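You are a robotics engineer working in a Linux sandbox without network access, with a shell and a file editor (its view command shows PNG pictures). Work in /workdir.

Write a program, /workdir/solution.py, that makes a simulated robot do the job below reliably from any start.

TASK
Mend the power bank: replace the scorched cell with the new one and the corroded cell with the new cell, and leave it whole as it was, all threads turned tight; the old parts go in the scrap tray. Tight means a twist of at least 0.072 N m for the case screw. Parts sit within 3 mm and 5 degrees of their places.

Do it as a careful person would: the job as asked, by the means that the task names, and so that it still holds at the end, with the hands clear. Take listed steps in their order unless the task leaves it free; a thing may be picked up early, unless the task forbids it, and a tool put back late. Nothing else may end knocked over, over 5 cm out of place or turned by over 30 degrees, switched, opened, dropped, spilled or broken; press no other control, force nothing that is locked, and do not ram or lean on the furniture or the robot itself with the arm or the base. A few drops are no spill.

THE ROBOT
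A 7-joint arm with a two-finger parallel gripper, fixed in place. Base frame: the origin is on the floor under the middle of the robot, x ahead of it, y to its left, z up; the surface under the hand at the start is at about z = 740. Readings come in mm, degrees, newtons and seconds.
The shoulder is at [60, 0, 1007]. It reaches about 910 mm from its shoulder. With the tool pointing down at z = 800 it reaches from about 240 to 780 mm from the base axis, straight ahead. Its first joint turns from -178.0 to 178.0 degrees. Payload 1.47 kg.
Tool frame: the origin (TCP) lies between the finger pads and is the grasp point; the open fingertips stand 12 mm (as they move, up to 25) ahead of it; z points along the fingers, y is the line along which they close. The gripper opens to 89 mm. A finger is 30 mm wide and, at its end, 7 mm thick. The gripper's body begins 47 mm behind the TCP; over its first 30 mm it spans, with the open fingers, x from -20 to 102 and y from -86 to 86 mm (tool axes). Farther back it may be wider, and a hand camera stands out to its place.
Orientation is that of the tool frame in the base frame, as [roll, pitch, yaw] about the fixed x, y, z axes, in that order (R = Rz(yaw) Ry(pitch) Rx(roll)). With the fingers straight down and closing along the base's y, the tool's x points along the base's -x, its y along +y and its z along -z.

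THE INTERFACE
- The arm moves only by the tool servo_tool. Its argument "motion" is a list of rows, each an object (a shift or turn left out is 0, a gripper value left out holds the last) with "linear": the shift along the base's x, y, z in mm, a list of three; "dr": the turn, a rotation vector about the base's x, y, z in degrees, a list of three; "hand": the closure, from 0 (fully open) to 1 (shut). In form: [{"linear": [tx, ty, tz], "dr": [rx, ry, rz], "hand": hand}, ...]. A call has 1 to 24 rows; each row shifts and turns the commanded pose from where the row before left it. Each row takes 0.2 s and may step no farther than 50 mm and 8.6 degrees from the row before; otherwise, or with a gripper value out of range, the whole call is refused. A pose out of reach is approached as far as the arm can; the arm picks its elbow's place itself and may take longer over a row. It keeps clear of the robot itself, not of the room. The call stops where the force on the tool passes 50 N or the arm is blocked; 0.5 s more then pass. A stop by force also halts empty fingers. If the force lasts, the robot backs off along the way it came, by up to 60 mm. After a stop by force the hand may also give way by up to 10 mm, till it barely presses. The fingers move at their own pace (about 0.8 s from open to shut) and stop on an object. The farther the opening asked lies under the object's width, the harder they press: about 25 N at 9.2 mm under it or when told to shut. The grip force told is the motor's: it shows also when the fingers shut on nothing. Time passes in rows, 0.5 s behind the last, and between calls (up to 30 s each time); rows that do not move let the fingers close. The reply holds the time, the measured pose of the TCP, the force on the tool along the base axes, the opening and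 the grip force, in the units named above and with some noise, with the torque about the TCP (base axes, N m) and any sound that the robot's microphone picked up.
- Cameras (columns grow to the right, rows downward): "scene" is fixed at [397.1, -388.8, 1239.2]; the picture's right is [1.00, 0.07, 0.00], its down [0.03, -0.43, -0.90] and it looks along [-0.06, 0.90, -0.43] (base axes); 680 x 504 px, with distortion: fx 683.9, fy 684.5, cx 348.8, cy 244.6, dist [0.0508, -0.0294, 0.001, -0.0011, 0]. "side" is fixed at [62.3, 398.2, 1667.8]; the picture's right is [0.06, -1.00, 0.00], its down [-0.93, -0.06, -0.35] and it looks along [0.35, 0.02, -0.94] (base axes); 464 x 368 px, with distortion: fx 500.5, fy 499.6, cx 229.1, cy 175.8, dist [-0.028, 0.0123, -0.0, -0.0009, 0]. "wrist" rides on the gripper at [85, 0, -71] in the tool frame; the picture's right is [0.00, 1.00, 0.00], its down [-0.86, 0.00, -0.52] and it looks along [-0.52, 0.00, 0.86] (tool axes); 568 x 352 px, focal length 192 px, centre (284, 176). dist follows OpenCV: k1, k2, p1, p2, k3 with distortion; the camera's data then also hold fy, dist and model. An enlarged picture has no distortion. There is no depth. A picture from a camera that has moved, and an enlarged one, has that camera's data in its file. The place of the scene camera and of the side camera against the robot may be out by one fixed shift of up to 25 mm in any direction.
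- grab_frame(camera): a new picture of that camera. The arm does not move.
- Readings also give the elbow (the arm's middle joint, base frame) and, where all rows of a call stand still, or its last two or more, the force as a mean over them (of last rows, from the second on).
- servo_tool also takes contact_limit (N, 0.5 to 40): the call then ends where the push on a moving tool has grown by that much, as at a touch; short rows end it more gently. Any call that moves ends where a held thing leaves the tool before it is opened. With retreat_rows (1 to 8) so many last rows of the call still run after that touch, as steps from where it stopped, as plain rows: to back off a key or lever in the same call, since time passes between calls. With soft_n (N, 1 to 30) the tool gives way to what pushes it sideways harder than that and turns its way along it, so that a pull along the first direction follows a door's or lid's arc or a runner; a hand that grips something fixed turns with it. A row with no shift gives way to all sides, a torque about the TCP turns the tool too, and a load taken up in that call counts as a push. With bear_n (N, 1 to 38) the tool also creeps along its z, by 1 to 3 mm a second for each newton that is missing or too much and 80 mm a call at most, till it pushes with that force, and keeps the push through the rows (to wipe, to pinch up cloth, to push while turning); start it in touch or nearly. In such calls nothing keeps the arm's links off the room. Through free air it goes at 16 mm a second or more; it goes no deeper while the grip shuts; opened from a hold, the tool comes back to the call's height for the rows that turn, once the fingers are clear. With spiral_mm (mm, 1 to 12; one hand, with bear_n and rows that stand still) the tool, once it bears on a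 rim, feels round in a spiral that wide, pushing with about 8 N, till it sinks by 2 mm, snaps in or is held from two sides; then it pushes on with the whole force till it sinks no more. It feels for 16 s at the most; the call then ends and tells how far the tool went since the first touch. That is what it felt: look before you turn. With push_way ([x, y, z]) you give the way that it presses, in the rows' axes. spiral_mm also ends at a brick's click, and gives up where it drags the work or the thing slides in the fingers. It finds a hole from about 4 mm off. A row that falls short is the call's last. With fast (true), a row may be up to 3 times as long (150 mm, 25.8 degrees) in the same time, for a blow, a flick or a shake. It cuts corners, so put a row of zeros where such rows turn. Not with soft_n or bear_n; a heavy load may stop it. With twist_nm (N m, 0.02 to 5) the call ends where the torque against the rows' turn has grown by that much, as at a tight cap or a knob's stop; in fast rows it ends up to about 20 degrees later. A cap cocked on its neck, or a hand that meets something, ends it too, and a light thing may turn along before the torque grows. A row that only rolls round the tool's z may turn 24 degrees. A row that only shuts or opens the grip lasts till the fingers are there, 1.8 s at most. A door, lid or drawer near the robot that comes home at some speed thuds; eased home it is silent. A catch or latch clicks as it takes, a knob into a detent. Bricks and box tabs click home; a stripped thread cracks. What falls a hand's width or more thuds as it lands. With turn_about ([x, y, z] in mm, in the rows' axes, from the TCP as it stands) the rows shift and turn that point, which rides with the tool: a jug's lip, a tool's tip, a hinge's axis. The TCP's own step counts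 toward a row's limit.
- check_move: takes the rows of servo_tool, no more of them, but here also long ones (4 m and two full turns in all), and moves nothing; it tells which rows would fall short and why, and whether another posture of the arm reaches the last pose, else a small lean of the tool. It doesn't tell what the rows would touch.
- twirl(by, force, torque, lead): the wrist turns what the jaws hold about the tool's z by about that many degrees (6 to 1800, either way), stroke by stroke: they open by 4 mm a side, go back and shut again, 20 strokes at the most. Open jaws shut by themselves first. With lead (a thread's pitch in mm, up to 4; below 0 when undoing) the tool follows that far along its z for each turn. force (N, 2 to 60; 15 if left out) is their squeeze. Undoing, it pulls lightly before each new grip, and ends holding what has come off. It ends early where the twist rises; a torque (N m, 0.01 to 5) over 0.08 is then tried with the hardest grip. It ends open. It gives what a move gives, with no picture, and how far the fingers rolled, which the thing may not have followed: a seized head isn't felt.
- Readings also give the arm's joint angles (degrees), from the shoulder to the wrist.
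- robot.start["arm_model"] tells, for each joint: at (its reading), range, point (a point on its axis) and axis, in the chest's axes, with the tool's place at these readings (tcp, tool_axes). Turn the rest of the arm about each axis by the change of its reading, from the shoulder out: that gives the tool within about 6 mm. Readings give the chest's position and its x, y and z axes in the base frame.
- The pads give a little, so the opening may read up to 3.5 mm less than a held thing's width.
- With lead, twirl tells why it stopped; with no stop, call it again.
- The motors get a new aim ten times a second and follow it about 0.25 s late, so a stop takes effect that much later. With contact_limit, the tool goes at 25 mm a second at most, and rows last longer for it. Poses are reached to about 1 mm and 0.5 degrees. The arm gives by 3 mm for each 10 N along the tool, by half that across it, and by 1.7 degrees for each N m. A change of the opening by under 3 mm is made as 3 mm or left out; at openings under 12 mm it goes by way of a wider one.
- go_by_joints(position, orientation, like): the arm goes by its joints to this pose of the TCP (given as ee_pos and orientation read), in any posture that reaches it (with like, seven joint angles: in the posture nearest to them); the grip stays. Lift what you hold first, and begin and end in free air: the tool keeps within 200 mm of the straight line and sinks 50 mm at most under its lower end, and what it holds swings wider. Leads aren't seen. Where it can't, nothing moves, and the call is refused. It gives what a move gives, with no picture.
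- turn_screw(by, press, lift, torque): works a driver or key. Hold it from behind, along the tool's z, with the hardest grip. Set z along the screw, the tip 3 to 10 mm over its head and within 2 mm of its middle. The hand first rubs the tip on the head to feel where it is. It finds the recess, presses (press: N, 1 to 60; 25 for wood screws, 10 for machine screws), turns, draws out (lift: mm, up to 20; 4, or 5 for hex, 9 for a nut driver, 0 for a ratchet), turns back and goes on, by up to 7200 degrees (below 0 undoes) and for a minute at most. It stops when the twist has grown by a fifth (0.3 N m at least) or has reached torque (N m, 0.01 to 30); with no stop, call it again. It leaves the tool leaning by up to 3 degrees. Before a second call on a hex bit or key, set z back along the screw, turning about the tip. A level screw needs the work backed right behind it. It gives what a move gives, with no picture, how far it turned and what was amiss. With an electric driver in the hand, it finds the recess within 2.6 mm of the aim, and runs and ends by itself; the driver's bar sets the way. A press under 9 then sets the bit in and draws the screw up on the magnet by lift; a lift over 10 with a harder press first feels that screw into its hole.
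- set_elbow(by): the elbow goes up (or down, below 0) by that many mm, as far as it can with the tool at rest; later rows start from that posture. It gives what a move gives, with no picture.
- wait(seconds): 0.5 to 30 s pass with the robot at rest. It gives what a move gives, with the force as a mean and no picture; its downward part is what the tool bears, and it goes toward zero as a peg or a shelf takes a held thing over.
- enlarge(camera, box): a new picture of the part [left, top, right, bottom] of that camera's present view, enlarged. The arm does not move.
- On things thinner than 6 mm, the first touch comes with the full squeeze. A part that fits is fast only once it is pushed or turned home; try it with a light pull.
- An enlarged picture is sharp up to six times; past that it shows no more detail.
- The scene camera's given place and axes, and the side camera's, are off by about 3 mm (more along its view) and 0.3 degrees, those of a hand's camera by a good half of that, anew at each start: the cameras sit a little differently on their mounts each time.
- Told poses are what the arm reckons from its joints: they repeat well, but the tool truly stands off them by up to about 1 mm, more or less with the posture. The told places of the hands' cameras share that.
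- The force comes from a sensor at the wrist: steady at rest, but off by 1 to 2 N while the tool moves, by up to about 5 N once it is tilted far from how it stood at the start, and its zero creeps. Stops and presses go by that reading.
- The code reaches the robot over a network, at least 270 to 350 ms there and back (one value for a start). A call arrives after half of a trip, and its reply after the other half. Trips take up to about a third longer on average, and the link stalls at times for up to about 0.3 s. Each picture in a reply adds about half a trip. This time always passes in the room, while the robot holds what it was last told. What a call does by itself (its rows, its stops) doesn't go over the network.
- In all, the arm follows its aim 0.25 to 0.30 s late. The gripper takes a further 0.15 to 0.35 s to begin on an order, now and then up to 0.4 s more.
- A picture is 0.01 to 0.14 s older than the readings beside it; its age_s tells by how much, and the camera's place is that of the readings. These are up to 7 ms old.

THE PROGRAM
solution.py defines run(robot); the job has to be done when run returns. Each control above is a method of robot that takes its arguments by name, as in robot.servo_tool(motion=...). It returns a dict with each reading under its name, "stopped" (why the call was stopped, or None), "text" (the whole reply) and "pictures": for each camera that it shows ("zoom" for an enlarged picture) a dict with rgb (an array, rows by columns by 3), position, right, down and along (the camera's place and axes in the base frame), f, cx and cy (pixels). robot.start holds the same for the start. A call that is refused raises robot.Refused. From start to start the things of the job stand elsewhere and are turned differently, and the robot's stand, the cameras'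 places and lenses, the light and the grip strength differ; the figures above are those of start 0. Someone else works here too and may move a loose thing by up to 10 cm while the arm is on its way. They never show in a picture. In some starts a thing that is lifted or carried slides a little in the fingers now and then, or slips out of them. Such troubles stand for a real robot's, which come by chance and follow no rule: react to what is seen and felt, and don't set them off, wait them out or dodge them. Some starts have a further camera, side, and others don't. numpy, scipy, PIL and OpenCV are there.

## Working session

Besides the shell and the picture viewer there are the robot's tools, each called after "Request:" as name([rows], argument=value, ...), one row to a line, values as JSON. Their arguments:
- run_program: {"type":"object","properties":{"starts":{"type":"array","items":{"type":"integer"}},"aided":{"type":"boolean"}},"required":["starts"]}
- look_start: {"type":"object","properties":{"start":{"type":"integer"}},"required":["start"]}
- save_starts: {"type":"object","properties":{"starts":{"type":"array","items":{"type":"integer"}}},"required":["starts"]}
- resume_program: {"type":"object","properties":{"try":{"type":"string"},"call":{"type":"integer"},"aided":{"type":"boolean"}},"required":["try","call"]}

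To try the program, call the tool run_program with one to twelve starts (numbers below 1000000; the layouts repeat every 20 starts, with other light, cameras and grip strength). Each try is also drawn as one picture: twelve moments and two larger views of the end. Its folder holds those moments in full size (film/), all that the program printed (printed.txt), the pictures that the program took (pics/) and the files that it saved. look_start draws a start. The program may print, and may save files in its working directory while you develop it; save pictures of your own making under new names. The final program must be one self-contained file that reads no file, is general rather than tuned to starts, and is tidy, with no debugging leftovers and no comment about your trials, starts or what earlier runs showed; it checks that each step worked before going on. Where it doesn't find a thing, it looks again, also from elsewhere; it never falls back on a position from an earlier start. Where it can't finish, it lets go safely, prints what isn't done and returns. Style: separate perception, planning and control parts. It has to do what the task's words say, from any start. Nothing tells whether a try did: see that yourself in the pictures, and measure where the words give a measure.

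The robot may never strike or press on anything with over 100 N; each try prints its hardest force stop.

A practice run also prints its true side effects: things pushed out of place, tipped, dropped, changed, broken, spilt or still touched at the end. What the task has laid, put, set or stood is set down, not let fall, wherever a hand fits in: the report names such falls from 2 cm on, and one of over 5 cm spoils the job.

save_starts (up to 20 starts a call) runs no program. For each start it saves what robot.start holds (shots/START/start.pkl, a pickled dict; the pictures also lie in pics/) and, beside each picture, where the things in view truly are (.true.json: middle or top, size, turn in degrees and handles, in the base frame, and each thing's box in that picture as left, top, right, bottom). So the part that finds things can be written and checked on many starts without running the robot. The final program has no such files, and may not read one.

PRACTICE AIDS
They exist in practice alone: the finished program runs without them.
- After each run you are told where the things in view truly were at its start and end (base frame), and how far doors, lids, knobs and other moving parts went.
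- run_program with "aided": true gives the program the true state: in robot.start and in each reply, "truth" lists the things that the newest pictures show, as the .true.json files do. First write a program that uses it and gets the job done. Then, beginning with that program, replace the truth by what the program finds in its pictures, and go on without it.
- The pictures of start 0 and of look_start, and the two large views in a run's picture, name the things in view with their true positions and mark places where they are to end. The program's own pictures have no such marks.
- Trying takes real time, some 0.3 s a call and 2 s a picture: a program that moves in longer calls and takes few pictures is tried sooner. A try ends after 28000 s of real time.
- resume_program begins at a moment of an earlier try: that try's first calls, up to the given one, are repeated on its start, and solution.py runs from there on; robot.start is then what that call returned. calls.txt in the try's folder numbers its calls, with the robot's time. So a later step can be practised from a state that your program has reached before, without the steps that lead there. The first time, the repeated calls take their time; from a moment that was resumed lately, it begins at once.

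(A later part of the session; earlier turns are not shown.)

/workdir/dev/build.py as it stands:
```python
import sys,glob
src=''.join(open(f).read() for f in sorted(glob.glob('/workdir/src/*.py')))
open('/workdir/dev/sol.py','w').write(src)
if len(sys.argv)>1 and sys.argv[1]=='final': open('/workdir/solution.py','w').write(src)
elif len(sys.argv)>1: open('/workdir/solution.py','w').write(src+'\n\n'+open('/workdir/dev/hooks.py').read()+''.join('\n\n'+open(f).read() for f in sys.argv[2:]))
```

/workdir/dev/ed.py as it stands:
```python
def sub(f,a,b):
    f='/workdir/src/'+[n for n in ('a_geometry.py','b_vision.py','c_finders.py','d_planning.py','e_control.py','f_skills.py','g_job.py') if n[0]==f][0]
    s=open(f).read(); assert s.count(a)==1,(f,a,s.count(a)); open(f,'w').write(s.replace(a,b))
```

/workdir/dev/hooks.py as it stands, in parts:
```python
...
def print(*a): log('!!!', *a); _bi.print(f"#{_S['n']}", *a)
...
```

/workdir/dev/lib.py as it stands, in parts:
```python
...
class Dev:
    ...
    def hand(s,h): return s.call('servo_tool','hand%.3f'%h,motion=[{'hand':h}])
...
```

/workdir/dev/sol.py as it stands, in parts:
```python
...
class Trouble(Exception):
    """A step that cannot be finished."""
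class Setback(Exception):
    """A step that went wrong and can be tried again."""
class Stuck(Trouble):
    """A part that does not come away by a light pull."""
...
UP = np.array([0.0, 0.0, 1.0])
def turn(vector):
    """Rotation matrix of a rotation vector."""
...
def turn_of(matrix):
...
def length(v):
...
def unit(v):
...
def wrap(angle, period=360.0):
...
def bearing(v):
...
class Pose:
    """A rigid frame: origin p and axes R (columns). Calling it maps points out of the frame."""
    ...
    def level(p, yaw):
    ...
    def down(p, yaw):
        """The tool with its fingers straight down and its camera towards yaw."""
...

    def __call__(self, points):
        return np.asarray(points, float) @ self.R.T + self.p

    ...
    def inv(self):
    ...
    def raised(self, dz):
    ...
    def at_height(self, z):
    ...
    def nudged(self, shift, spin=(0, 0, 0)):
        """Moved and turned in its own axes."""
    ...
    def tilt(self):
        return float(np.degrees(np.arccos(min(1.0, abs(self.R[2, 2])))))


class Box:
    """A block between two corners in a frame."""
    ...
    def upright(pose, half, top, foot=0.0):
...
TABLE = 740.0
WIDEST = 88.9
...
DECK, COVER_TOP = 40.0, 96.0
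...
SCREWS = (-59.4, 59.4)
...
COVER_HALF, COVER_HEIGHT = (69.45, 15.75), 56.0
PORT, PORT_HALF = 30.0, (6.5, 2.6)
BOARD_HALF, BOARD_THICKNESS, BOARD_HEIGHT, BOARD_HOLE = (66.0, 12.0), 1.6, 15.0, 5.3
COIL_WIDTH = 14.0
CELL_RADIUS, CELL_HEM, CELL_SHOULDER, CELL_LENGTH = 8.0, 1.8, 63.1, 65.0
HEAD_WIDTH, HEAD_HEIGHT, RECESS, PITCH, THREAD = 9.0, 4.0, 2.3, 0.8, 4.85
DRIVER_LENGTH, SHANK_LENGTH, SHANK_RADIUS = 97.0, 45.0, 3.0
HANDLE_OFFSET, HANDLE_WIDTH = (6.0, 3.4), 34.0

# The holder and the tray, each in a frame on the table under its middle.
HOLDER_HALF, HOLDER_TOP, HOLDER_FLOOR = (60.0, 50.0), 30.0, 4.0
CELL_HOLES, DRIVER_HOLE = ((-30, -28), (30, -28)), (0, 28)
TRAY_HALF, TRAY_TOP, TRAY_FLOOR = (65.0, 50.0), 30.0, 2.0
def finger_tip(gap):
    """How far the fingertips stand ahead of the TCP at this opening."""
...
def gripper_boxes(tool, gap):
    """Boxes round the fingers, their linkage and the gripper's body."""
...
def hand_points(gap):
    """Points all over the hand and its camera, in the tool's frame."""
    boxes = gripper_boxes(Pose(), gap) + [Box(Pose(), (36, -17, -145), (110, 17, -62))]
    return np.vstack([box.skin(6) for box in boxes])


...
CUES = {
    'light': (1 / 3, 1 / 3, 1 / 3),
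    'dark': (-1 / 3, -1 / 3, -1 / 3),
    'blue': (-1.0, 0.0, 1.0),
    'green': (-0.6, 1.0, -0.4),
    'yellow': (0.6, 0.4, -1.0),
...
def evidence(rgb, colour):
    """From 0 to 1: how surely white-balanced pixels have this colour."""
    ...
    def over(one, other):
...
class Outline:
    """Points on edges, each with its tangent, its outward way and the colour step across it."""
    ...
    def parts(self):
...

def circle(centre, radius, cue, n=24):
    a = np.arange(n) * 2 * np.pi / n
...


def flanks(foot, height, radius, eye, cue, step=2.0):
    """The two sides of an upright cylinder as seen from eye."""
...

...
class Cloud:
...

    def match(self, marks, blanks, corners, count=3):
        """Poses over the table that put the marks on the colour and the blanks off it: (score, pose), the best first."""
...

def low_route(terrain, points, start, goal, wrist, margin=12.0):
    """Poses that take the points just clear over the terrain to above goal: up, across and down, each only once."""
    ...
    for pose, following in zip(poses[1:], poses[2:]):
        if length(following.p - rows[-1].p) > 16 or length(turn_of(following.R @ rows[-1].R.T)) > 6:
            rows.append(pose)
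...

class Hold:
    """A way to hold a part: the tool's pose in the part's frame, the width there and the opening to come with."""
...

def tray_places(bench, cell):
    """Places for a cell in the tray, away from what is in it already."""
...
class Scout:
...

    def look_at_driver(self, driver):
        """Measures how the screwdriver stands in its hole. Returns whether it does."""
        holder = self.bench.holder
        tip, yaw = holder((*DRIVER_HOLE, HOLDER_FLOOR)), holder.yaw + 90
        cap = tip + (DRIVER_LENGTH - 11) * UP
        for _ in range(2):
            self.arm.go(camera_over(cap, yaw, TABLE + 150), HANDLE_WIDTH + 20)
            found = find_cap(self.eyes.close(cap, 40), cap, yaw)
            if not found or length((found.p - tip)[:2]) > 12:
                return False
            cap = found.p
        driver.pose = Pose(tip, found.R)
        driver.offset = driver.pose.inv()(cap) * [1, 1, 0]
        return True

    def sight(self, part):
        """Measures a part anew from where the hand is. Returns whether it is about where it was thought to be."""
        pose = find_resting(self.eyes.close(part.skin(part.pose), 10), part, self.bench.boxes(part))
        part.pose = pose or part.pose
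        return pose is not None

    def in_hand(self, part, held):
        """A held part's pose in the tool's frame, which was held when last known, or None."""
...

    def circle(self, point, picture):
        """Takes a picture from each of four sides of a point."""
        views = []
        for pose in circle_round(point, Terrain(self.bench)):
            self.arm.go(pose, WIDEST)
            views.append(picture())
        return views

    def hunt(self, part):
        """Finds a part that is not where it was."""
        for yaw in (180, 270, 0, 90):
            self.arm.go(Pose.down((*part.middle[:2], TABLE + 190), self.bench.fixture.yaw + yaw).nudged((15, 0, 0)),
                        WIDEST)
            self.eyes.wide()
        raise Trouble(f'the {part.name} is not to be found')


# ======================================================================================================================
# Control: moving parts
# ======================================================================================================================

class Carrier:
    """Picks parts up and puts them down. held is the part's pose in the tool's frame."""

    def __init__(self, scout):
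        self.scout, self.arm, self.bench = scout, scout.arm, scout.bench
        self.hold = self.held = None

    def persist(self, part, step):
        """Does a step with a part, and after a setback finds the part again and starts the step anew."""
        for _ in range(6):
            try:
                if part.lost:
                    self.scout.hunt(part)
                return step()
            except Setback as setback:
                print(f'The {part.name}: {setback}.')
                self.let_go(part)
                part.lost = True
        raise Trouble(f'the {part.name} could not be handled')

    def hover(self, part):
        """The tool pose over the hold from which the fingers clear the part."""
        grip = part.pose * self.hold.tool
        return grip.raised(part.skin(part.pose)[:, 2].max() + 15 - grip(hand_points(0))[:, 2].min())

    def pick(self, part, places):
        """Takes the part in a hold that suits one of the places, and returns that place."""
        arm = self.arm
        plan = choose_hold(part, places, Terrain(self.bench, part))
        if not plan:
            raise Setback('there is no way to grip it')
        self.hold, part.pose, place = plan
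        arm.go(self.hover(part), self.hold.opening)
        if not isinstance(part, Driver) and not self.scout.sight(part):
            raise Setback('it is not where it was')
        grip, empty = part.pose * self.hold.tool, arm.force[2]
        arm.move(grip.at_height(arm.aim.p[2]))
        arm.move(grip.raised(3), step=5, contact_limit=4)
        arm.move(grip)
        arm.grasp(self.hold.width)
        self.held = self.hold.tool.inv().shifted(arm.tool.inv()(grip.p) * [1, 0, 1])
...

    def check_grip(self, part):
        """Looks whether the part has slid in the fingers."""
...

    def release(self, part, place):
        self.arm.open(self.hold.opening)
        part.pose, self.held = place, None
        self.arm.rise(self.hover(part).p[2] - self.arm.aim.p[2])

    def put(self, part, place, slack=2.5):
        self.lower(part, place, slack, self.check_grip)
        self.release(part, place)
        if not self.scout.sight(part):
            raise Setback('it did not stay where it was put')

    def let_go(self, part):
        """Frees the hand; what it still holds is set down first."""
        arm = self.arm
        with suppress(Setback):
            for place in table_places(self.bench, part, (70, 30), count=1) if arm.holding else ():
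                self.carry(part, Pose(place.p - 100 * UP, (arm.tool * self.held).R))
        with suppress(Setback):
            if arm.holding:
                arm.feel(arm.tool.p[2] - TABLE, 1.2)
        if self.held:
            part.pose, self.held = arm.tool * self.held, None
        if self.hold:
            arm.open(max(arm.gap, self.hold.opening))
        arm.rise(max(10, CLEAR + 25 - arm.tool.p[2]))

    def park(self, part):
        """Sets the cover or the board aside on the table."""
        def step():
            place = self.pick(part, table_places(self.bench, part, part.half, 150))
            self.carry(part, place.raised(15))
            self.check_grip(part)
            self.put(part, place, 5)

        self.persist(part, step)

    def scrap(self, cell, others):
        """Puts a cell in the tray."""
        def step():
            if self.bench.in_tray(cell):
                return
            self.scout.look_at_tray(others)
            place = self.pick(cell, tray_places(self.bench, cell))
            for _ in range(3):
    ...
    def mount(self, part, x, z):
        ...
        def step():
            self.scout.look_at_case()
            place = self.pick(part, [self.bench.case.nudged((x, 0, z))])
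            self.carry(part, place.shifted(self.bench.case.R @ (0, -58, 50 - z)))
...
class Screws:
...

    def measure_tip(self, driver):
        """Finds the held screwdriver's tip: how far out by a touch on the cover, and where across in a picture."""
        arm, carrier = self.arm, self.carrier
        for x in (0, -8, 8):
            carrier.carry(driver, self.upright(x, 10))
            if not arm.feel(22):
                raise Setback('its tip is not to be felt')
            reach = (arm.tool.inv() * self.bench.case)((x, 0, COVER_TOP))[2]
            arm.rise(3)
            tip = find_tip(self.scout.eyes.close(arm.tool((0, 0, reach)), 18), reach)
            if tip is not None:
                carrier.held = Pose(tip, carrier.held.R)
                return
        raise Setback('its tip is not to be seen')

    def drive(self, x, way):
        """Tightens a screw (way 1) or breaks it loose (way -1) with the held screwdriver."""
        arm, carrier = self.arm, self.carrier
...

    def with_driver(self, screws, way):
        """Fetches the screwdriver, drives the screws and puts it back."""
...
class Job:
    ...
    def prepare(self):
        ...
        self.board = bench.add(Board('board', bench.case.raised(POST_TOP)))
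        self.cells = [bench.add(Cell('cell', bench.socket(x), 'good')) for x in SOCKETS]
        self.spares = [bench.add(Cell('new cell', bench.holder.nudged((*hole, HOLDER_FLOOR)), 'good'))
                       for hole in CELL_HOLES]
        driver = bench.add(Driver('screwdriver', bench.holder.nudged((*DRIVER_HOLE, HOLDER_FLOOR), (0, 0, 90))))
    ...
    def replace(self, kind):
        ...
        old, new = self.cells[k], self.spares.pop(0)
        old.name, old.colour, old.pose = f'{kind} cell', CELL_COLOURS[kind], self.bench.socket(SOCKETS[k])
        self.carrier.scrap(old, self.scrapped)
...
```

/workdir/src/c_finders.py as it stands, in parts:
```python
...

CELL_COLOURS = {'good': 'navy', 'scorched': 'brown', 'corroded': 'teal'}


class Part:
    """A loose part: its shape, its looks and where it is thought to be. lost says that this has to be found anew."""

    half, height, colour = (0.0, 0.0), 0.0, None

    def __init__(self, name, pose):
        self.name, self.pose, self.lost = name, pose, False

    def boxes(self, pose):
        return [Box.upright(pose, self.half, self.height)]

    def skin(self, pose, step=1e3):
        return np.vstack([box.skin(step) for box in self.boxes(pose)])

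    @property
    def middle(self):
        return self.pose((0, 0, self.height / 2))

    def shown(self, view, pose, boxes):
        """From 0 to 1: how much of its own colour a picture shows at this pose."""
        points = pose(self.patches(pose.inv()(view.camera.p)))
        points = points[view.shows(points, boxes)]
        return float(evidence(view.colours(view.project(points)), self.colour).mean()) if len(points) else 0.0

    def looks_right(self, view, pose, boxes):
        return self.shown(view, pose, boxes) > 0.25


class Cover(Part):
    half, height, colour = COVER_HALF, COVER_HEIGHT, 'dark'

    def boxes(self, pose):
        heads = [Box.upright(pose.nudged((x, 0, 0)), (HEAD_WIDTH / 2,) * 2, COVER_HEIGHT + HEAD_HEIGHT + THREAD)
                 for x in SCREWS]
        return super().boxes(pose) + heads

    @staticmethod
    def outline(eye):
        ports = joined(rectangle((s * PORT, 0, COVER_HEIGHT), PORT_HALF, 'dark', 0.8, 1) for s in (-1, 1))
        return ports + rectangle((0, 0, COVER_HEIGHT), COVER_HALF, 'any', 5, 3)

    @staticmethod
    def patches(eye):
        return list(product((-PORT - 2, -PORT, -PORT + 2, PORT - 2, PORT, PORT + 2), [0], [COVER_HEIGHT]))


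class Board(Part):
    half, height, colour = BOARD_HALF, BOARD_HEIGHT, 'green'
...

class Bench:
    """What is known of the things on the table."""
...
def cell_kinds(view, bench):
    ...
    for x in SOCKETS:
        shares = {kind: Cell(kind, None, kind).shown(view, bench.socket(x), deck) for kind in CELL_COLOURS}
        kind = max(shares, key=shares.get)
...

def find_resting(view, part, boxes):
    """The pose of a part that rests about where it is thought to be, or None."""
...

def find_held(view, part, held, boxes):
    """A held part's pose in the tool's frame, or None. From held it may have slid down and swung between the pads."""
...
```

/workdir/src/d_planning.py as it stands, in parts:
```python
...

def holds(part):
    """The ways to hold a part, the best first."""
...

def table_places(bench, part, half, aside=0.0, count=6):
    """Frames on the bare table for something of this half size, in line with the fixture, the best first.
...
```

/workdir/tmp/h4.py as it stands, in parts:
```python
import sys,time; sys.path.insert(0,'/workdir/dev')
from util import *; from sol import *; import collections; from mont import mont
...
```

```bash
cd /workdir && cp -r src src_028 && cat > /tmp/e.py <<'EOF'
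import sys,re; sys.path.insert(0,'/workdir/dev')
from ed import sub
def between(f,a,b,new):
    import glob; p=glob.glob(f'/workdir/src/{f}_*.py')[0]; s=open(p).read(); i=s.index(a); j=s.index(b,i) if b else len(s)
    open(p,'w').write(s[:i]+new+s[j:])
# ---- geometry
sub('a', """    def __call__(self, points):""", """    @staticmethod
    def pointing(p, way):
        \"\"\"The frame with x along this way and y level.\"\"\"
        return Pose.level(p, bearing(way)).nudged((0, 0, 0), (0, -np.degrees(np.arcsin(unit(way)[2])), 0))

    @staticmethod
    def rod(p, way):
        \"\"\"The frame with z along this way and y level.\"\"\"
        return Pose.pointing(p, way).nudged((0, 0, 0), (0, 90, 0))

    def __call__(self, points):""")
sub('a', """        return float(np.degrees(np.arccos(min(1.0, abs(self.R[2, 2])))))
""", """        \"\"\"How far z is from the vertical, up or down.\"\"\"
        return float(np.degrees(np.arccos(min(1.0, abs(self.R[2, 2])))))

    def stands(self, within=5.0):
        return self.R[2, 2] > 0 and self.tilt < within
""")
sub('a', """DRIVER_LENGTH, SHANK_LENGTH, SHANK_RADIUS = 97.0, 45.0, 3.0
HANDLE_OFFSET, HANDLE_WIDTH = (6.0, 3.4), 34.0
""", """DRIVER_LENGTH, SHANK_LENGTH, SHANK_RADIUS, HANDLE_WIDTH = 96.0, 43.0, 2.9, 33.0
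COLLAR, COLLAR_RADIUS, CAP = 54.0, 13.3, 87.0
""")
sub('a', """    \"\"\"Points all over the hand and its camera, in the tool's frame.\"\"\"
    boxes = gripper_boxes(Pose(), gap) + [Box(Pose(), (36, -17, -145), (110, 17, -62))]
    return np.vstack([box.skin(6) for box in boxes])""", """    \"\"\"Points all over the hand, its camera and the wrist, in the tool's frame.\"\"\"
    boxes = gripper_boxes(Pose(), gap) + [Box(Pose(), (36, -17, -145), (110, 17, -62))]
    return np.vstack([box.skin(6) for box in boxes] + [Box.upright(Pose(), (70, 70), -190, -310).skin(30)])""")
# ---- vision
sub('b', """def flanks(""", """def rings(radius, heights, n=4):
    return np.vstack([circle((0, 0, z), radius, 'any', n).points for z in heights])


def flanks(""")
between('b', "    def match(self", None, '''    def match(self, marks, blanks, corners):
        """Poses over the table that put the marks on the colour and the blanks off it: (score, pose), best first."""
        def merit(p, R):
            on, off, ends = (p[:, None] + (a - middle) @ R.transpose(0, 2, 1) for a in (marks, blanks, corners))
            sunk = np.maximum(TABLE - 3 - ends[..., 2].min(1), 0)
            return self.at(on).mean(1) - np.maximum(self.at(off), 0).mean(1) - 0.02 * sunk

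        def jitter(size):
            return random.normal(0, size, (len(p), 3)) * random.random((len(p), 1))

        random, middle, n = np.random.default_rng(0), marks.mean(0), 4000
        weight = np.maximum(self.votes.ravel(), 1e-4) ** 2
        p = self.points[random.choice(len(weight), n, p=weight / weight.sum())]
        R = turn(random.uniform(-180, 180, (n, 1)) * UP) @ turn(jitter(70))
        p = p - np.einsum('nij,nj->ni', R, random.choice(marks, n) - middle)
        score = merit(p, R)
        for size in 0.97 ** np.arange(90):
            keep = np.argsort(-score)[:max(250, int(0.9 * len(score)))]
            p, R, score = p[keep], R[keep], score[keep]
            shifted, swung = p + jitter(8 * size), turn(jitter(20 * size)) @ R
            new = merit(shifted, swung)
            better = new > score
            p[better], R[better], score[better] = shifted[better], swung[better], new[better]
        found = []
        for k in np.argsort(-score):
            if all(length(p[k] - pose(middle)) > 30 for _, pose in found):
                found.append((float(score[k]), Pose(p[k] - R[k] @ middle, R[k])))
        return found


''')
# ---- finders
between('c', "CELL_COLOURS =", "class Bench:", '''CELL_COLOURS = {'good': 'navy', 'scorched': 'brown', 'corroded': 'teal'}


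class Part:
    """A loose part: its shape, its looks and where it is thought to be.

    Its colour shows at its marks and not at its blanks. rested is where it was last picked up.
    """

    half = height = colour = marks = blanks = None

    def __init__(self, name, pose):
        self.name, self.pose, self.rested, self.lost = name, pose, pose, False

    def boxes(self, pose):
        return [Box.upright(pose, self.half, self.height)]

    def skin(self, pose, step=1e3):
        return np.vstack([box.skin(step) for box in self.boxes(pose)])

    @property
    def middle(self):
        return self.pose((0, 0, self.height / 2))

    def patches(self, eye):
        return self.marks

    def shown(self, view, pose, boxes, colour):
        """From 0 to 1: how much of a colour a picture shows on it at this pose."""
        points = pose(self.patches(pose.inv()(view.camera.p)))
        points = points[view.shows(points, boxes)]
        return float(evidence(view.colours(view.project(points)), colour).mean()) if len(points) else 0.0

    def looks_right(self, view, pose, boxes):
        return self.shown(view, pose, boxes, self.colour) > 0.25

    def attitudes(self, pose):
        """Poses that its colour alone does not tell from this one."""
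        middle = self.marks.mean(0)
        return [Pose.pointing(pose(middle), pose.R[:, 0]).nudged((0, 0, 0), (roll, 0, 0)).nudged(-middle)
                for roll in (0, 12, -12, 25, -25, 40, -40, 60, -60, 90, -90)]


class Cover(Part):
    half, height, colour = COVER_HALF, COVER_HEIGHT, 'black'
    marks = np.array([(s * PORT + x, 0, COVER_HEIGHT) for s in (-1, 1) for x in (-3, 0, 3)])
    blanks = np.array([(x, y, COVER_HEIGHT) for x in range(-45, 46, 15) for y in (-9, 0, 9) if y or abs(x) != PORT])

    def boxes(self, pose):
        heads = [Box.upright(pose.nudged((x, 0, 0)), (HEAD_WIDTH / 2,) * 2, COVER_HEIGHT + HEAD_HEIGHT + THREAD)
                 for x in SCREWS]
        return super().boxes(pose) + heads

    @staticmethod
    def outline(eye):
        ports = joined(rectangle((s * PORT, 0, COVER_HEIGHT), PORT_HALF, 'dark', 0.8, 1) for s in (-1, 1))
        return ports + rectangle((0, 0, COVER_HEIGHT), COVER_HALF, 'any', 5, 3)


class Board(Part):
    half, height, colour = BOARD_HALF, BOARD_HEIGHT, 'green'
    marks = np.array(list(product(range(-63, 64, 6), (-9.5, 9.5), [BOARD_THICKNESS])))
    blanks = rectangle((0, 0, BOARD_THICKNESS), np.add(BOARD_HALF, 7), 'any', step=12).points

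    @staticmethod
    def outline(eye):
        edge = rectangle((0, 0, BOARD_THICKNESS), BOARD_HALF, 'green', 1.5, 3)
        near = ((edge.outward * (eye - edge.points)).sum(1) > 0)[:, None]
        holes = joined(circle((x, 0, BOARD_THICKNESS), BOARD_HOLE, np.negative(CUES['green']), 16) for x in SCREWS)
        return Outline(edge.points - near * BOARD_THICKNESS * UP, *edge.parts()[1:]) + holes.facing(eye)


class Rod(Part):
    """A part that is round about its z."""

    def attitudes(self, pose):
        middle = self.marks.mean(0)
        return [Pose.rod(pose(middle), way * pose.R[:, 2]).nudged(-middle) for way in (1, -1)]


class Cell(Rod):
    """A cell, with z towards its plus end. The old ones are dull, and take on the colour of what is round them."""

    half, height = (CELL_RADIUS, CELL_RADIUS), CELL_LENGTH
    marks = rings(4.5, np.linspace(6, CELL_LENGTH - 6, 10))
    blanks = np.vstack([rings(14, (12, 32, 52), 6), rings(3, (-6, CELL_LENGTH + 6))])

    def __init__(self, name, pose):
        super().__init__(name, pose)
        self.colour = 'navy'

    def looks_right(self, view, pose, boxes):
        return self.colour == 'dull' or super().looks_right(view, pose, boxes)

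    @staticmethod
    def outline(eye):
        outline = flanks((0, 0, 2), CELL_SHOULDER - 4, CELL_RADIUS, eye, 'any', 1.5)
        for z, way in ((CELL_SHOULDER, 1), (CELL_HEM, -1)):
            rim = circle((0, 0, z), CELL_RADIUS, 'any', 40)
            outline += rim if way * (eye[2] - z) > 0 else rim.facing(eye)
        return outline

    def patches(self, eye, heights=range(4, 62, 2), step=15):
        ways = [turn([0, 0, angle]) @ unit(eye * [1, 1, 0]) for angle in range(-60, 61, step)]
        return np.array([CELL_RADIUS * way + z * UP for z in heights for way in ways])

    def polarity(self, view, pose, boxes):
        """Above 0 if the print lies as it should: the plus sign and the text's start, not their mirror images."""
        heights = np.concatenate([np.arange(56.5, 60.5, 0.5), np.arange(10.5, 14.5, 0.5)])
        contrast, seen = [], True
        for zs in (heights, CELL_HEM + CELL_SHOULDER - heights):
            points = pose(self.patches(pose.inv()(view.camera.p), zs, 3))
            red = view.colours(view.project(points))[:, 0].reshape(len(zs), -1)
            contrast.append(np.maximum(red - gaussian_filter1d(red, 8, axis=1), 0))
            seen = seen & view.shows(points, boxes).reshape(red.shape)
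        return float(np.mean((contrast[0] - contrast[1]) * seen))


class Driver(Rod):
    """The screwdriver, in a frame at its tip with z up its shank and y across two flats of its handle."""

    half, height, colour = (SHANK_RADIUS, SHANK_RADIUS), DRIVER_LENGTH, 'yellow'
    marks = rings(7, (COLLAR - 8, COLLAR - 4, CAP + 2, CAP + 5))
    blanks = np.vstack([rings(25, (COLLAR - 6, CAP + 3), 6), rings(4, (SHANK_LENGTH - 12, 70, DRIVER_LENGTH + 10))])

    def boxes(self, pose):
        return [Box.upright(pose, self.half, SHANK_LENGTH),
                Box.upright(pose, (HANDLE_WIDTH / 2,) * 2, DRIVER_LENGTH, SHANK_LENGTH)]

    @staticmethod
    def outline(eye):
        return (flanks((0, 0, 5), SHANK_LENGTH - 8, SHANK_RADIUS, eye, 'any', 1.5)
                + flanks((0, 0, CAP - 19), 19, HANDLE_WIDTH / 2, eye, 'any', 1.5)
                + circle((0, 0, COLLAR), COLLAR_RADIUS, 'any', 40).facing(eye)
                + circle((0, 0, CAP), HANDLE_WIDTH / 2, 'any', 40).facing(eye))

    def looks_right(self, view, pose, boxes):
        return True


''')
sub('c', "Cell(kind, None, kind).shown(view, bench.socket(x), deck) for kind in CELL_COLOURS}", "Cell(kind, None).shown(view, bench.socket(x), deck, CELL_COLOURS[kind]) for kind in CELL_COLOURS}")
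between('c', "def find_resting", "def find_held", '''def find_resting(views, part, near, boxes):
    """The pose of a part that rests about at near, or None."""
    spin = LEVEL if isinstance(part, Cell) and near.tilt < 45 else 3
    pose, share = fit_pose(views, near, part.outline, (4, 4, LEVEL, LEVEL, LEVEL, spin), (4, 2.5, 1.5, 0.8),
                           Pose(near((0, 0, part.height / 2))), boxes)
    return pose if share > 0.82 and any(part.looks_right(view, pose, boxes) for view in views) else None


def spot_part(views, part, near, bench, radius, step):
    """Where a part seems to be by its colour, in pictures from several sides: (score, pose), the likeliest first."""
    alike = [box for other in bench.parts if other is not part and part.colour in (other.colour, 'dull')
             for box in other.boxes(other.pose)]
    cloud = Cloud(views, near, radius, step, part.colour, bench.boxes(part) + bench.backdrop(), alike)
    return cloud.match(part.marks, part.blanks, part.skin(Pose()))


def find_fallen(views, part, near, bench):
    """The pose of a part that lies in any way near a point, from close pictures of several sides, or None."""
    boxes, middle = bench.boxes(part), part.marks.mean(0)
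    score, rough = spot_part(views, part, near, bench, 90, 2.0)[0]
    sigma = (3, 3, 3, 5, 5, LEVEL if isinstance(part, Rod) else 5)
    fits = [fit_pose(views, guess, part.outline, sigma, (4, 2.5, 1.5, 1, 0.8), guess.nudged(middle), boxes)
            for guess in part.attitudes(rough)]
    pose, share = max(fits, key=lambda fit: fit[1])
    if score < 0.4 or share < 0.65:
        return None
    if isinstance(part, Cell) and sum(part.polarity(view, pose, boxes) for view in views) < 0:
        pose = pose.nudged((0, 0, CELL_HEM + CELL_SHOULDER), (180, 0, 0))
    if pose.stands() and abs(pose.p[2] - bench.fixture.p[2]) < 3:
        flat = Pose.level(pose.p, bench.fixture.yaw if isinstance(part, Rod) else pose.yaw)
        return find_resting(views, part, flat.at_height(bench.fixture.p[2]), boxes) or pose
    return pose


''')
s=open('/workdir/src/c_finders.py').read().rstrip('\n'); open('/workdir/src/c_finders.py','w').write(s+'\n\n\n')
# ---- planning
between('d', "def holds(part)", "def table_places", '''def from_aside(z, lean, reach):
    """The tool leaned against a rod's axis, with the end of its fingers reach beyond that axis at z."""
    corner = (15 * np.sign(round(np.sin(np.radians(2 * lean)), 3)), 0, finger_tip(24))
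    return from_above((np.sign(lean) * reach, 0, z), 0, lean, 0).nudged(np.negative(corner))


def holds(part):
    """The ways to hold a part for putting it in, the best first."""
    leans = (0, 4, -4, 8, -8, 14, -14, 22, -22)
    if isinstance(part, Cover):
        return [Hold(from_above((0, 0, 43), yaw), 2 * COVER_HALF[1], 14) for yaw in (180, 0)]
    if isinstance(part, Board):
        return [Hold(from_above((0, 0, 16.3), yaw), COIL_WIDTH) for yaw in (180, 0)]
    if isinstance(part, Driver):
        return [Hold(from_above((0, 0, 70), 0, lean), HANDLE_WIDTH, 20) for lean in leans]
    return [Hold(from_above((0, 0, 58), 180, lean), 2 * CELL_RADIUS) for lean in leans]


def any_holds(part):
    """All ways to hold a part, also those for a rod that has fallen over."""
    slants = [way * lean for lean in (45, 60, 30, 75, 90) for way in (-1, 1)]
    if isinstance(part, Driver):
        return holds(part) + [Hold(from_aside(72, lean, 12), HANDLE_WIDTH, 20) for lean in slants]
    if isinstance(part, Cell):
        sides = ([from_aside(48, lean, 5.8) for lean in slants] + [from_aside(17, 180 - lean, 5.8) for lean in slants[1::2]]
                 + [from_aside(17, lean - 180, 5.8) for lean in slants[1::2]])
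        ends = [Pose((0, 0, CELL_LENGTH / 2), turn([way * 90, 0, 0])).nudged((x, 0, 5.5 - finger_tip(CELL_LENGTH)))
                for x in (0, 11, -11) for way in (1, -1)]
        return holds(part) + [Hold(tool, 2 * CELL_RADIUS) for tool in sides] + [Hold(tool, CELL_LENGTH) for tool in ends]
    return holds(part)


def spins(part, pose):
    """The poses that are the same as this one for the part."""
    step = 15 if isinstance(part, Cell) else 90 if isinstance(part, Driver) else 360
    return [pose.nudged((0, 0, 0), (0, 0, angle))
            for angle in sorted(wrap(np.arange(0, 360, step)), key=lambda a: (a % 90 > 0, abs(a)))]


def is_free(tool, hold, terrain):
    """Whether the hand can come to this pose and leave it."""
    stages = (tool, tool.nudged((0, 0, -15)), tool.nudged((0, 0, -APPROACH)))
    return (tool.R[2, 2] < -0.45 and reachable(tool) and reachable(tool.raised(45))
            and all(terrain.clearance(stage, hand_points(hold.opening)) > 0.8 for stage in stages))


def choose_hold(part, choice, places, terrain, failed):
    """The hold that is free, and most upright, both where the part is and at one of the places, or None.

    Returns (hold, the part's pose, place). It keeps away from the grips that have failed.
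    """
    def options(hold, poses):
        tools = [(pose * hold.tool, spun) for k, spun in enumerate(poses) for pose in [spun]]
        return ((tool, pose) for tool, pose in sorted(tools, key=lambda option: round(option[0].tilt / 12))
                if is_free(tool, hold, terrain))

    plans = []
    for hold in choice:
        fresh = ((tool, pose) for tool, pose in options(hold, spins(part, part.pose)) if not any(
            length(tool.p - other.p) < 8 and length(turn_of(tool.R @ other.R.T)) < 10 for other in failed))
        start = next(fresh, None)
        end = start and next(options(hold, [pose for place in places for pose in spins(part, place)]), None)
        if end:
            plans.append((max(start[0].tilt, end[0].tilt, 10) + 0.1 * len(plans), hold, start[1], end[1]))
    return min(plans, key=lambda plan: plan[0])[1:] if plans else None


''')
EOF
python3 /tmp/e.py && grep -n "def table_places" src/d_planning.py
```

```text
201:def table_places(bench, part, half, aside=0.0, count=6):
```

```bash
cd /workdir && cat >> dev/ed.py <<'EOF'
def between(f,a,b,new):
    import glob; p=glob.glob(f'/workdir/src/{f}_*.py')[0]; s=open(p).read(); i=s.index(a); j=s.index(b,i) if b else len(s)
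    open(p,'w').write(s[:i]+new+s[j:])
EOF
cat > /tmp/e.py <<'EOF'
import sys,re; sys.path.insert(0,'/workdir/dev')
from ed import *
sub('a', """    def stands(self""", """    def near(self, other, distance, angle):
        return length(self.p - other.p) <= distance and length(turn_of(self.R @ other.R.T)) <= angle

    def stands(self""")
sub('d', """        if length(following.p - rows[-1].p) > 16 or length(turn_of(following.R @ rows[-1].R.T)) > 6:""", """        if not following.near(rows[-1], 16, 6):""")
sub('d', """class Hold:""", """APPROACH = 35.0  # the last stretch to a hold, along the fingers


class Hold:""")
between('d', "def any_holds", "def spins", '''def any_holds(part):
    """All ways to hold a part, also those for a rod that has fallen over."""
    slants = [way * lean for lean in (45, 60, 30, 75, 90) for way in (-1, 1)]
    if isinstance(part, Driver):
        return holds(part) + [Hold(from_aside(72, lean, 12), HANDLE_WIDTH, 20) for lean in slants]
    if isinstance(part, Cell):
        sides = [from_aside(48, lean, 5.8) for lean in slants] + [from_aside(17, wrap(lean + 180), 5.8) for lean in slants]
        ends = [Pose((0, 0, CELL_LENGTH / 2), turn([way, 0, 0])).nudged((x, 0, 5.5 - finger_tip(CELL_LENGTH)))
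                for x in (0, 11, -11) for way in (90, -90)]
        return holds(part) + [Hold(pose, 2 * CELL_RADIUS) for pose in sides] + [Hold(pose, CELL_LENGTH) for pose in ends]
    return holds(part)


''')
between('d', "    def options(hold, poses)", "def table_places", '''    def best(hold, poses, avoid=()):
        for pose in sorted(poses, key=lambda pose: round((pose * hold.tool).tilt / 12)):
            if is_free(pose * hold.tool, hold, terrain) and not any(tool.near(pose * hold.tool, 8, 10) for tool in avoid):
                return pose
        return None

    starts, ends = spins(part, part.pose), [pose for place in places for pose in spins(part, place)]
    plans = [(hold, start, end) for hold in choice
             if (start := best(hold, starts, failed)) and (end := best(hold, ends))]
    return min(plans, key=lambda plan: max(10, *((pose * plan[0].tool).tilt for pose in plan[1:])), default=None)


''')
between('d', "def tray_places", None, '''def lying(part, frame, yaw):
    """A rod's pose when it lies with its middle over the frame's origin and points to yaw in that frame."""
    radius = np.abs(part.skin(Pose())[:, 0]).max()
    return frame * Pose.rod((0, 0, radius), turn([0, 0, yaw])[:, 0]).nudged((0, 0, -part.height / 2))


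def stopovers(bench, part, terrain):
    """Lists of places on the table from which a fallen rod is easier to take: standing, then lying handily."""
    if isinstance(part, Cell) and not part.pose.stands():
        yield table_places(bench, part, (20, 20))
    if isinstance(part, Rod):
        slanted = any_holds(part)[len(holds(part))]
        places = [lying(part, frame, yaw) for frame in table_places(bench, part, (40, 30))
                  for yaw in (0, 180, -45, -135, -90)]
        yield [place for place in places
               if any(is_free(pose * slanted.tool, slanted, terrain) for pose in spins(part, place)[:4])]


def tray_places(bench, cell):
    """Places for a cell in the tray, standing and lying, away from what is in it already."""
    spots = [bench.tray.nudged((x, y, TRAY_FLOOR)) for x, y in ((-22, 0), (22, 0), (0, -18), (0, 18))]
    places = ([Pose(spot.p, bench.fixture.R) for spot in spots]
              + [lying(cell, spot, yaw + way) for spot, yaw in zip(spots, (90, 90, 0, 0)) for way in (0, 180)])
    others = [part.skin(part.pose, 8) for part in bench.parts if part is not cell and bench.in_tray(part)]
    return [place for place in places if all(
        np.linalg.norm((cell.skin(place, 8)[:, None] - other)[..., :2], axis=-1).min() > 15 for other in others)]


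''')
# ---- skills
between('f', "    def look_at_driver", "    def in_hand", '''    def look_at_driver(self, driver):
        """Measures how the screwdriver leans in its hole. Returns whether it stands there."""
        holder = self.bench.holder
        hole, yaw = holder((*DRIVER_HOLE, (HOLDER_FLOOR + HOLDER_TOP) / 2)), holder.yaw + 90
        cap = holder((*DRIVER_HOLE, HOLDER_FLOOR + CAP))
        for _ in range(2):
            self.arm.go(camera_over(cap, yaw, TABLE + 150), HANDLE_WIDTH + 20)
            found = find_cap(self.eyes.close(cap, 40), cap, yaw)
            if not found or length((found.p - hole)[:2]) > 12:
                return False
            cap = found.p
        lean = np.degrees(np.cross(UP, unit(cap - hole)))
        driver.pose = Pose(hole - (HOLDER_TOP - HOLDER_FLOOR) / 2 * UP, found.R).swung(lean, hole)
        return True

    def sight(self, part):
        """Measures a part anew from where the hand is. Returns whether it is about where it was thought to be."""
        pose = find_resting([self.eyes.close(part.skin(part.pose), 10)], part, part.pose, self.bench.boxes(part))
        part.pose = pose or part.pose
        return pose is not None

''')
between('f', "    def circle", "# ====", '''    def circle(self, point, picture):
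        """Takes a picture from each of four sides of a point."""
        views = []
        for pose in circle_round(point, Terrain(self.bench)):
            with suppress(Setback):
                self.arm.go(pose, WIDEST)
            views.append(picture())
        return views

    def suspects(self, part):
        """Poses at which a lost part may be: round where it was last, back in its hole, then all over the bench."""
        for k, near in enumerate([part.middle, *self.bench.fixture([(0, -60, 0), (-230, 0, 0), (230, -30, 0)])]):
            spots = spot_part(self.circle(near, self.eyes.wide), part, near, self.bench, 180, 3.0)
            yield from (pose for score, pose in spots[:2] if score > 0.58)
            if k == 0:
                yield part.rested
            yield from (pose for score, pose in spots[:2] if 0.4 < score <= 0.58)

    def hunt(self, part):
        """Finds a part that is not where it was."""
        for suspect in self.suspects(part):
            near = suspect((0, 0, part.height / 2))
            views = self.circle(near, lambda: self.eyes.close(part.skin(suspect), 25))
            pose = (suspect is part.rested and find_resting(views, part, suspect, self.bench.boxes(part))
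                    or find_fallen(views, part, near, self.bench))
            if pose:
                part.pose, part.lost = pose, False
                return
        raise Trouble(f'the {part.name} is not to be found')


''')
between('f', "class Carrier", "    def check_grip", '''class Carrier:
    """Picks parts up and puts them down. held is the part's pose in the tool's frame."""

    def __init__(self, scout):
        self.scout, self.arm, self.bench = scout, scout.arm, scout.bench
        self.hold = self.held = None
        self.failed = []

    def persist(self, part, step):
        """Does a step with a part, and after a setback finds the part again and starts the step anew."""
        for _ in range(8):
            try:
                if part.lost:
                    self.scout.hunt(part)
                return step()
            except Setback as setback:
                print(f'The {part.name}: {setback}.')
                self.let_go(part)
                part.lost = True
        raise Trouble(f'the {part.name} could not be handled')

    def over_part(self, part, tool):
        """The tool raised, if need be, till the hand clears the part."""
        return tool.raised(max(0, part.skin(part.pose)[:, 2].max() + 15 - tool(hand_points(0))[:, 2].min()))

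    def pick(self, part, places, choice):
        """Takes the part in a hold of this choice that suits one of the places, and returns that place.

        Where there is none, it first sets the part down in a handier way.
        """
        for _ in range(4):
            terrain = Terrain(self.bench, part)
            plan = choose_hold(part, choice, places, terrain, self.failed)
            if plan:
                return self.take(part, *plan)
            plan = next(filter(None, (choose_hold(part, any_holds(part), stops, terrain, self.failed)
                                      for stops in stopovers(self.bench, part, terrain))), None)
            if not plan:
                break
            self.set_down(part, self.take(part, *plan))
            self.scout.hunt(part)
        self.failed.clear()
        raise Setback('there is no way to grip it')

    def take(self, part, hold, pose, place):
        """Grips the part and lifts it a little. Returns the place."""
        arm, self.hold, part.pose, part.rested = self.arm, hold, pose, pose
        self.failed.append(pose * hold.tool)
        arm.go(self.over_part(part, (pose * hold.tool).nudged((0, 0, -APPROACH))), hold.opening)
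        if pose.stands(0.5) and not isinstance(part, Driver) and not self.scout.sight(part):
            self.failed.pop()
            raise Setback('it is not where it was')
        grip, empty = part.pose * hold.tool, arm.force[2]
        start = grip.nudged((0, 0, -APPROACH))
        arm.move(start.at_height(arm.aim.p[2]))
        arm.move(start, grip.nudged((0, 0, -3)), step=5, contact_limit=4)
        arm.move(grip)
        arm.grasp(hold.width)
        self.failed.pop()
        self.held = hold.tool.inv().shifted(arm.tool.inv()(grip.p) * [1, 0, 1])
        arm.rise(7, 3)
        if isinstance(part, Cover) and empty - arm.force[2] > 2.0:
            arm.feel(10)
            self.release(part, part.pose)
            raise Stuck('the cover does not come off')
        return place

    def carry(self, part, place, margin=12.0):
        """Takes the held part low over the bench to a little above the place."""
        arm = self.arm
        points = np.vstack([part.skin(self.held, 4), hand_points(arm.gap)])
        arm.travel(low_route(Terrain(self.bench, part), points, arm.aim, place * self.held.inv(), arm.wrist, margin))

''')
between('f', "    def release", "    def scrap", '''    def release(self, part, place):
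        self.arm.open(self.hold.opening)
        part.pose, part.rested, self.held = place, place, None
        self.arm.move(drawn_in(self.over_part(part, self.arm.aim)), step=8)

    def put(self, part, place, slack=2.5):
        self.lower(part, place, slack, self.check_grip)
        self.release(part, place)
        if not self.scout.sight(part):
            raise Setback('it did not stay where it was put')

    def set_down(self, part, place):
        """Puts the held part on the table."""
        self.carry(part, place.raised(15))
        self.check_grip(part)
        self.lower(part, place, 5, self.check_grip)
        self.release(part, place)

    def let_go(self, part):
        """Frees the hand. What it still holds is set down first; the screwdriver at a slant, so that it lies down."""
        arm = self.arm
        with suppress(Setback):
            for place in table_places(self.bench, part, (60, 30), count=1) if arm.holding else ():
                slanted = Pose.down(place.p, place.yaw).nudged((0, 0, 0), (0, 55, 0))
                pose = (slanted if isinstance(part, Driver) else arm.tool) * self.held
                self.carry(part, pose.shifted(place.p - 100 * UP - pose((0, 0, part.height / 2))))
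        with suppress(Setback):
            if arm.holding:
                arm.feel(arm.tool.p[2] - TABLE, 1.2)
        if self.held:
            part.pose, self.held = arm.tool * self.held, None
        if self.hold:
            arm.open(max(arm.gap, self.hold.opening))
        arm.rise(max(10, CLEAR + 25 - arm.tool.p[2]))

    def park(self, part):
        """Sets the cover or the board aside on the table."""
        def step():
            self.set_down(part, self.pick(part, table_places(self.bench, part, part.half, 150), holds(part)))
            if not self.scout.sight(part):
                raise Setback('it did not stay where it was put')

        self.persist(part, step)

''')
sub('f', "self.pick(cell, tray_places(self.bench, cell))", "self.pick(cell, tray_places(self.bench, cell), any_holds(cell))")
sub('f', "self.pick(part, [self.bench.case.nudged((x, 0, z))])", "self.pick(part, [self.bench.case.nudged((x, 0, z))], holds(part))")
sub('d', "wrist, margin=12.0):", "wrist, margin):")
between('f', "    def measure_tip", "    def drive", '''    def measure_tip(self, driver):
        """Finds the held screwdriver's tip: how far out by a touch on the cover, and where across in a picture."""
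        arm, carrier, pads = self.arm, self.carrier, np.array([0, 0, 12.0])
        for x in (0, -8, 8):
            carrier.carry(driver, self.upright(x, 10), 28)
            if not arm.feel(45, 1.0):
                raise Setback('its tip is not to be felt')
            reach = (arm.tool.inv() * self.bench.case)((x, 0, COVER_TOP))[2]
            arm.rise(3)
            tip = find_tip(self.scout.eyes.close(arm.tool((0, 0, reach)), 18), reach)
            if tip is not None:
                lean = np.degrees(np.cross(carrier.held.R[:, 2], unit(pads - tip)))
                carrier.held = Pose(tip, turn(lean) @ carrier.held.R)
                return
        raise Setback('its tip is not to be seen')

''')
between('f', "    def with_driver", None, '''    def put_back(self, check):
        """Stands the held screwdriver in its hole."""
        carrier, driver = self.carrier, self.driver
        hole = self.bench.holder.nudged((*DRIVER_HOLE, HOLDER_FLOOR), (0, 0, 90))
        carrier.lower(driver, hole, 5, check)
        carrier.release(driver, hole)

    def with_driver(self, screws, way):
        """Fetches the screwdriver, drives the screws and puts it back."""
        carrier, driver, left = self.carrier, self.driver, list(screws)
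        hole = self.bench.holder.nudged((*DRIVER_HOLE, HOLDER_FLOOR), (0, 0, DRIVER_YAW))

        def put_back(place, check):
            carrier.lower(driver, place, 5, check)
            carrier.release(driver, place)
            if not self.scout.look_at_driver(driver):
                raise Setback('it did not stay in its hole')

        def step():
            if length(driver.pose.p - hole.p) > 15:
                place = carrier.pick(driver, [hole], any_holds(driver))
                carrier.carry(driver, place.raised(HOLDER_TOP + 10))
                carrier.check_grip(driver)
                put_back(place, carrier.check_grip)
            if not left:
                return
            self.scout.look_at_cover(self.cover)
            if not self.scout.look_at_driver(driver):
                raise Setback('it is not in its hole')
            carrier.pick(driver, [self.upright(0, 10)], holds(driver))
            home = Pose.level(hole.p, driver.pose.yaw)
            self.measure_tip(driver)
            while left:
                self.drive(left[0], way)
                left.pop(0)
            self.measure_tip(driver)
            put_back(home, self.measure_tip)

        carrier.persist(driver, step)


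''')
between('f', "    def put_back(self, check)", "    def with_driver", "")
sub('f', "(0, 0, DRIVER_YAW))", "(0, 0, 100))")
sub('g', "Cell('cell', bench.socket(x), 'good')", "Cell('cell', bench.socket(x))")
sub('g', """bench.holder.nudged((*hole, HOLDER_FLOOR)), 'good'))
                       for hole in CELL_HOLES]""", "bench.holder.nudged((*hole, HOLDER_FLOOR)))) for hole in CELL_HOLES]")
sub('g', "f'{kind} cell', CELL_COLOURS[kind],", "f'{kind} cell', 'dull',")
EOF
python3 /tmp/e.py && python3 dev/build.py && python3 -c "
import sys; sys.path.insert(0,'dev'); import sol"
```

```text
(no output)
```

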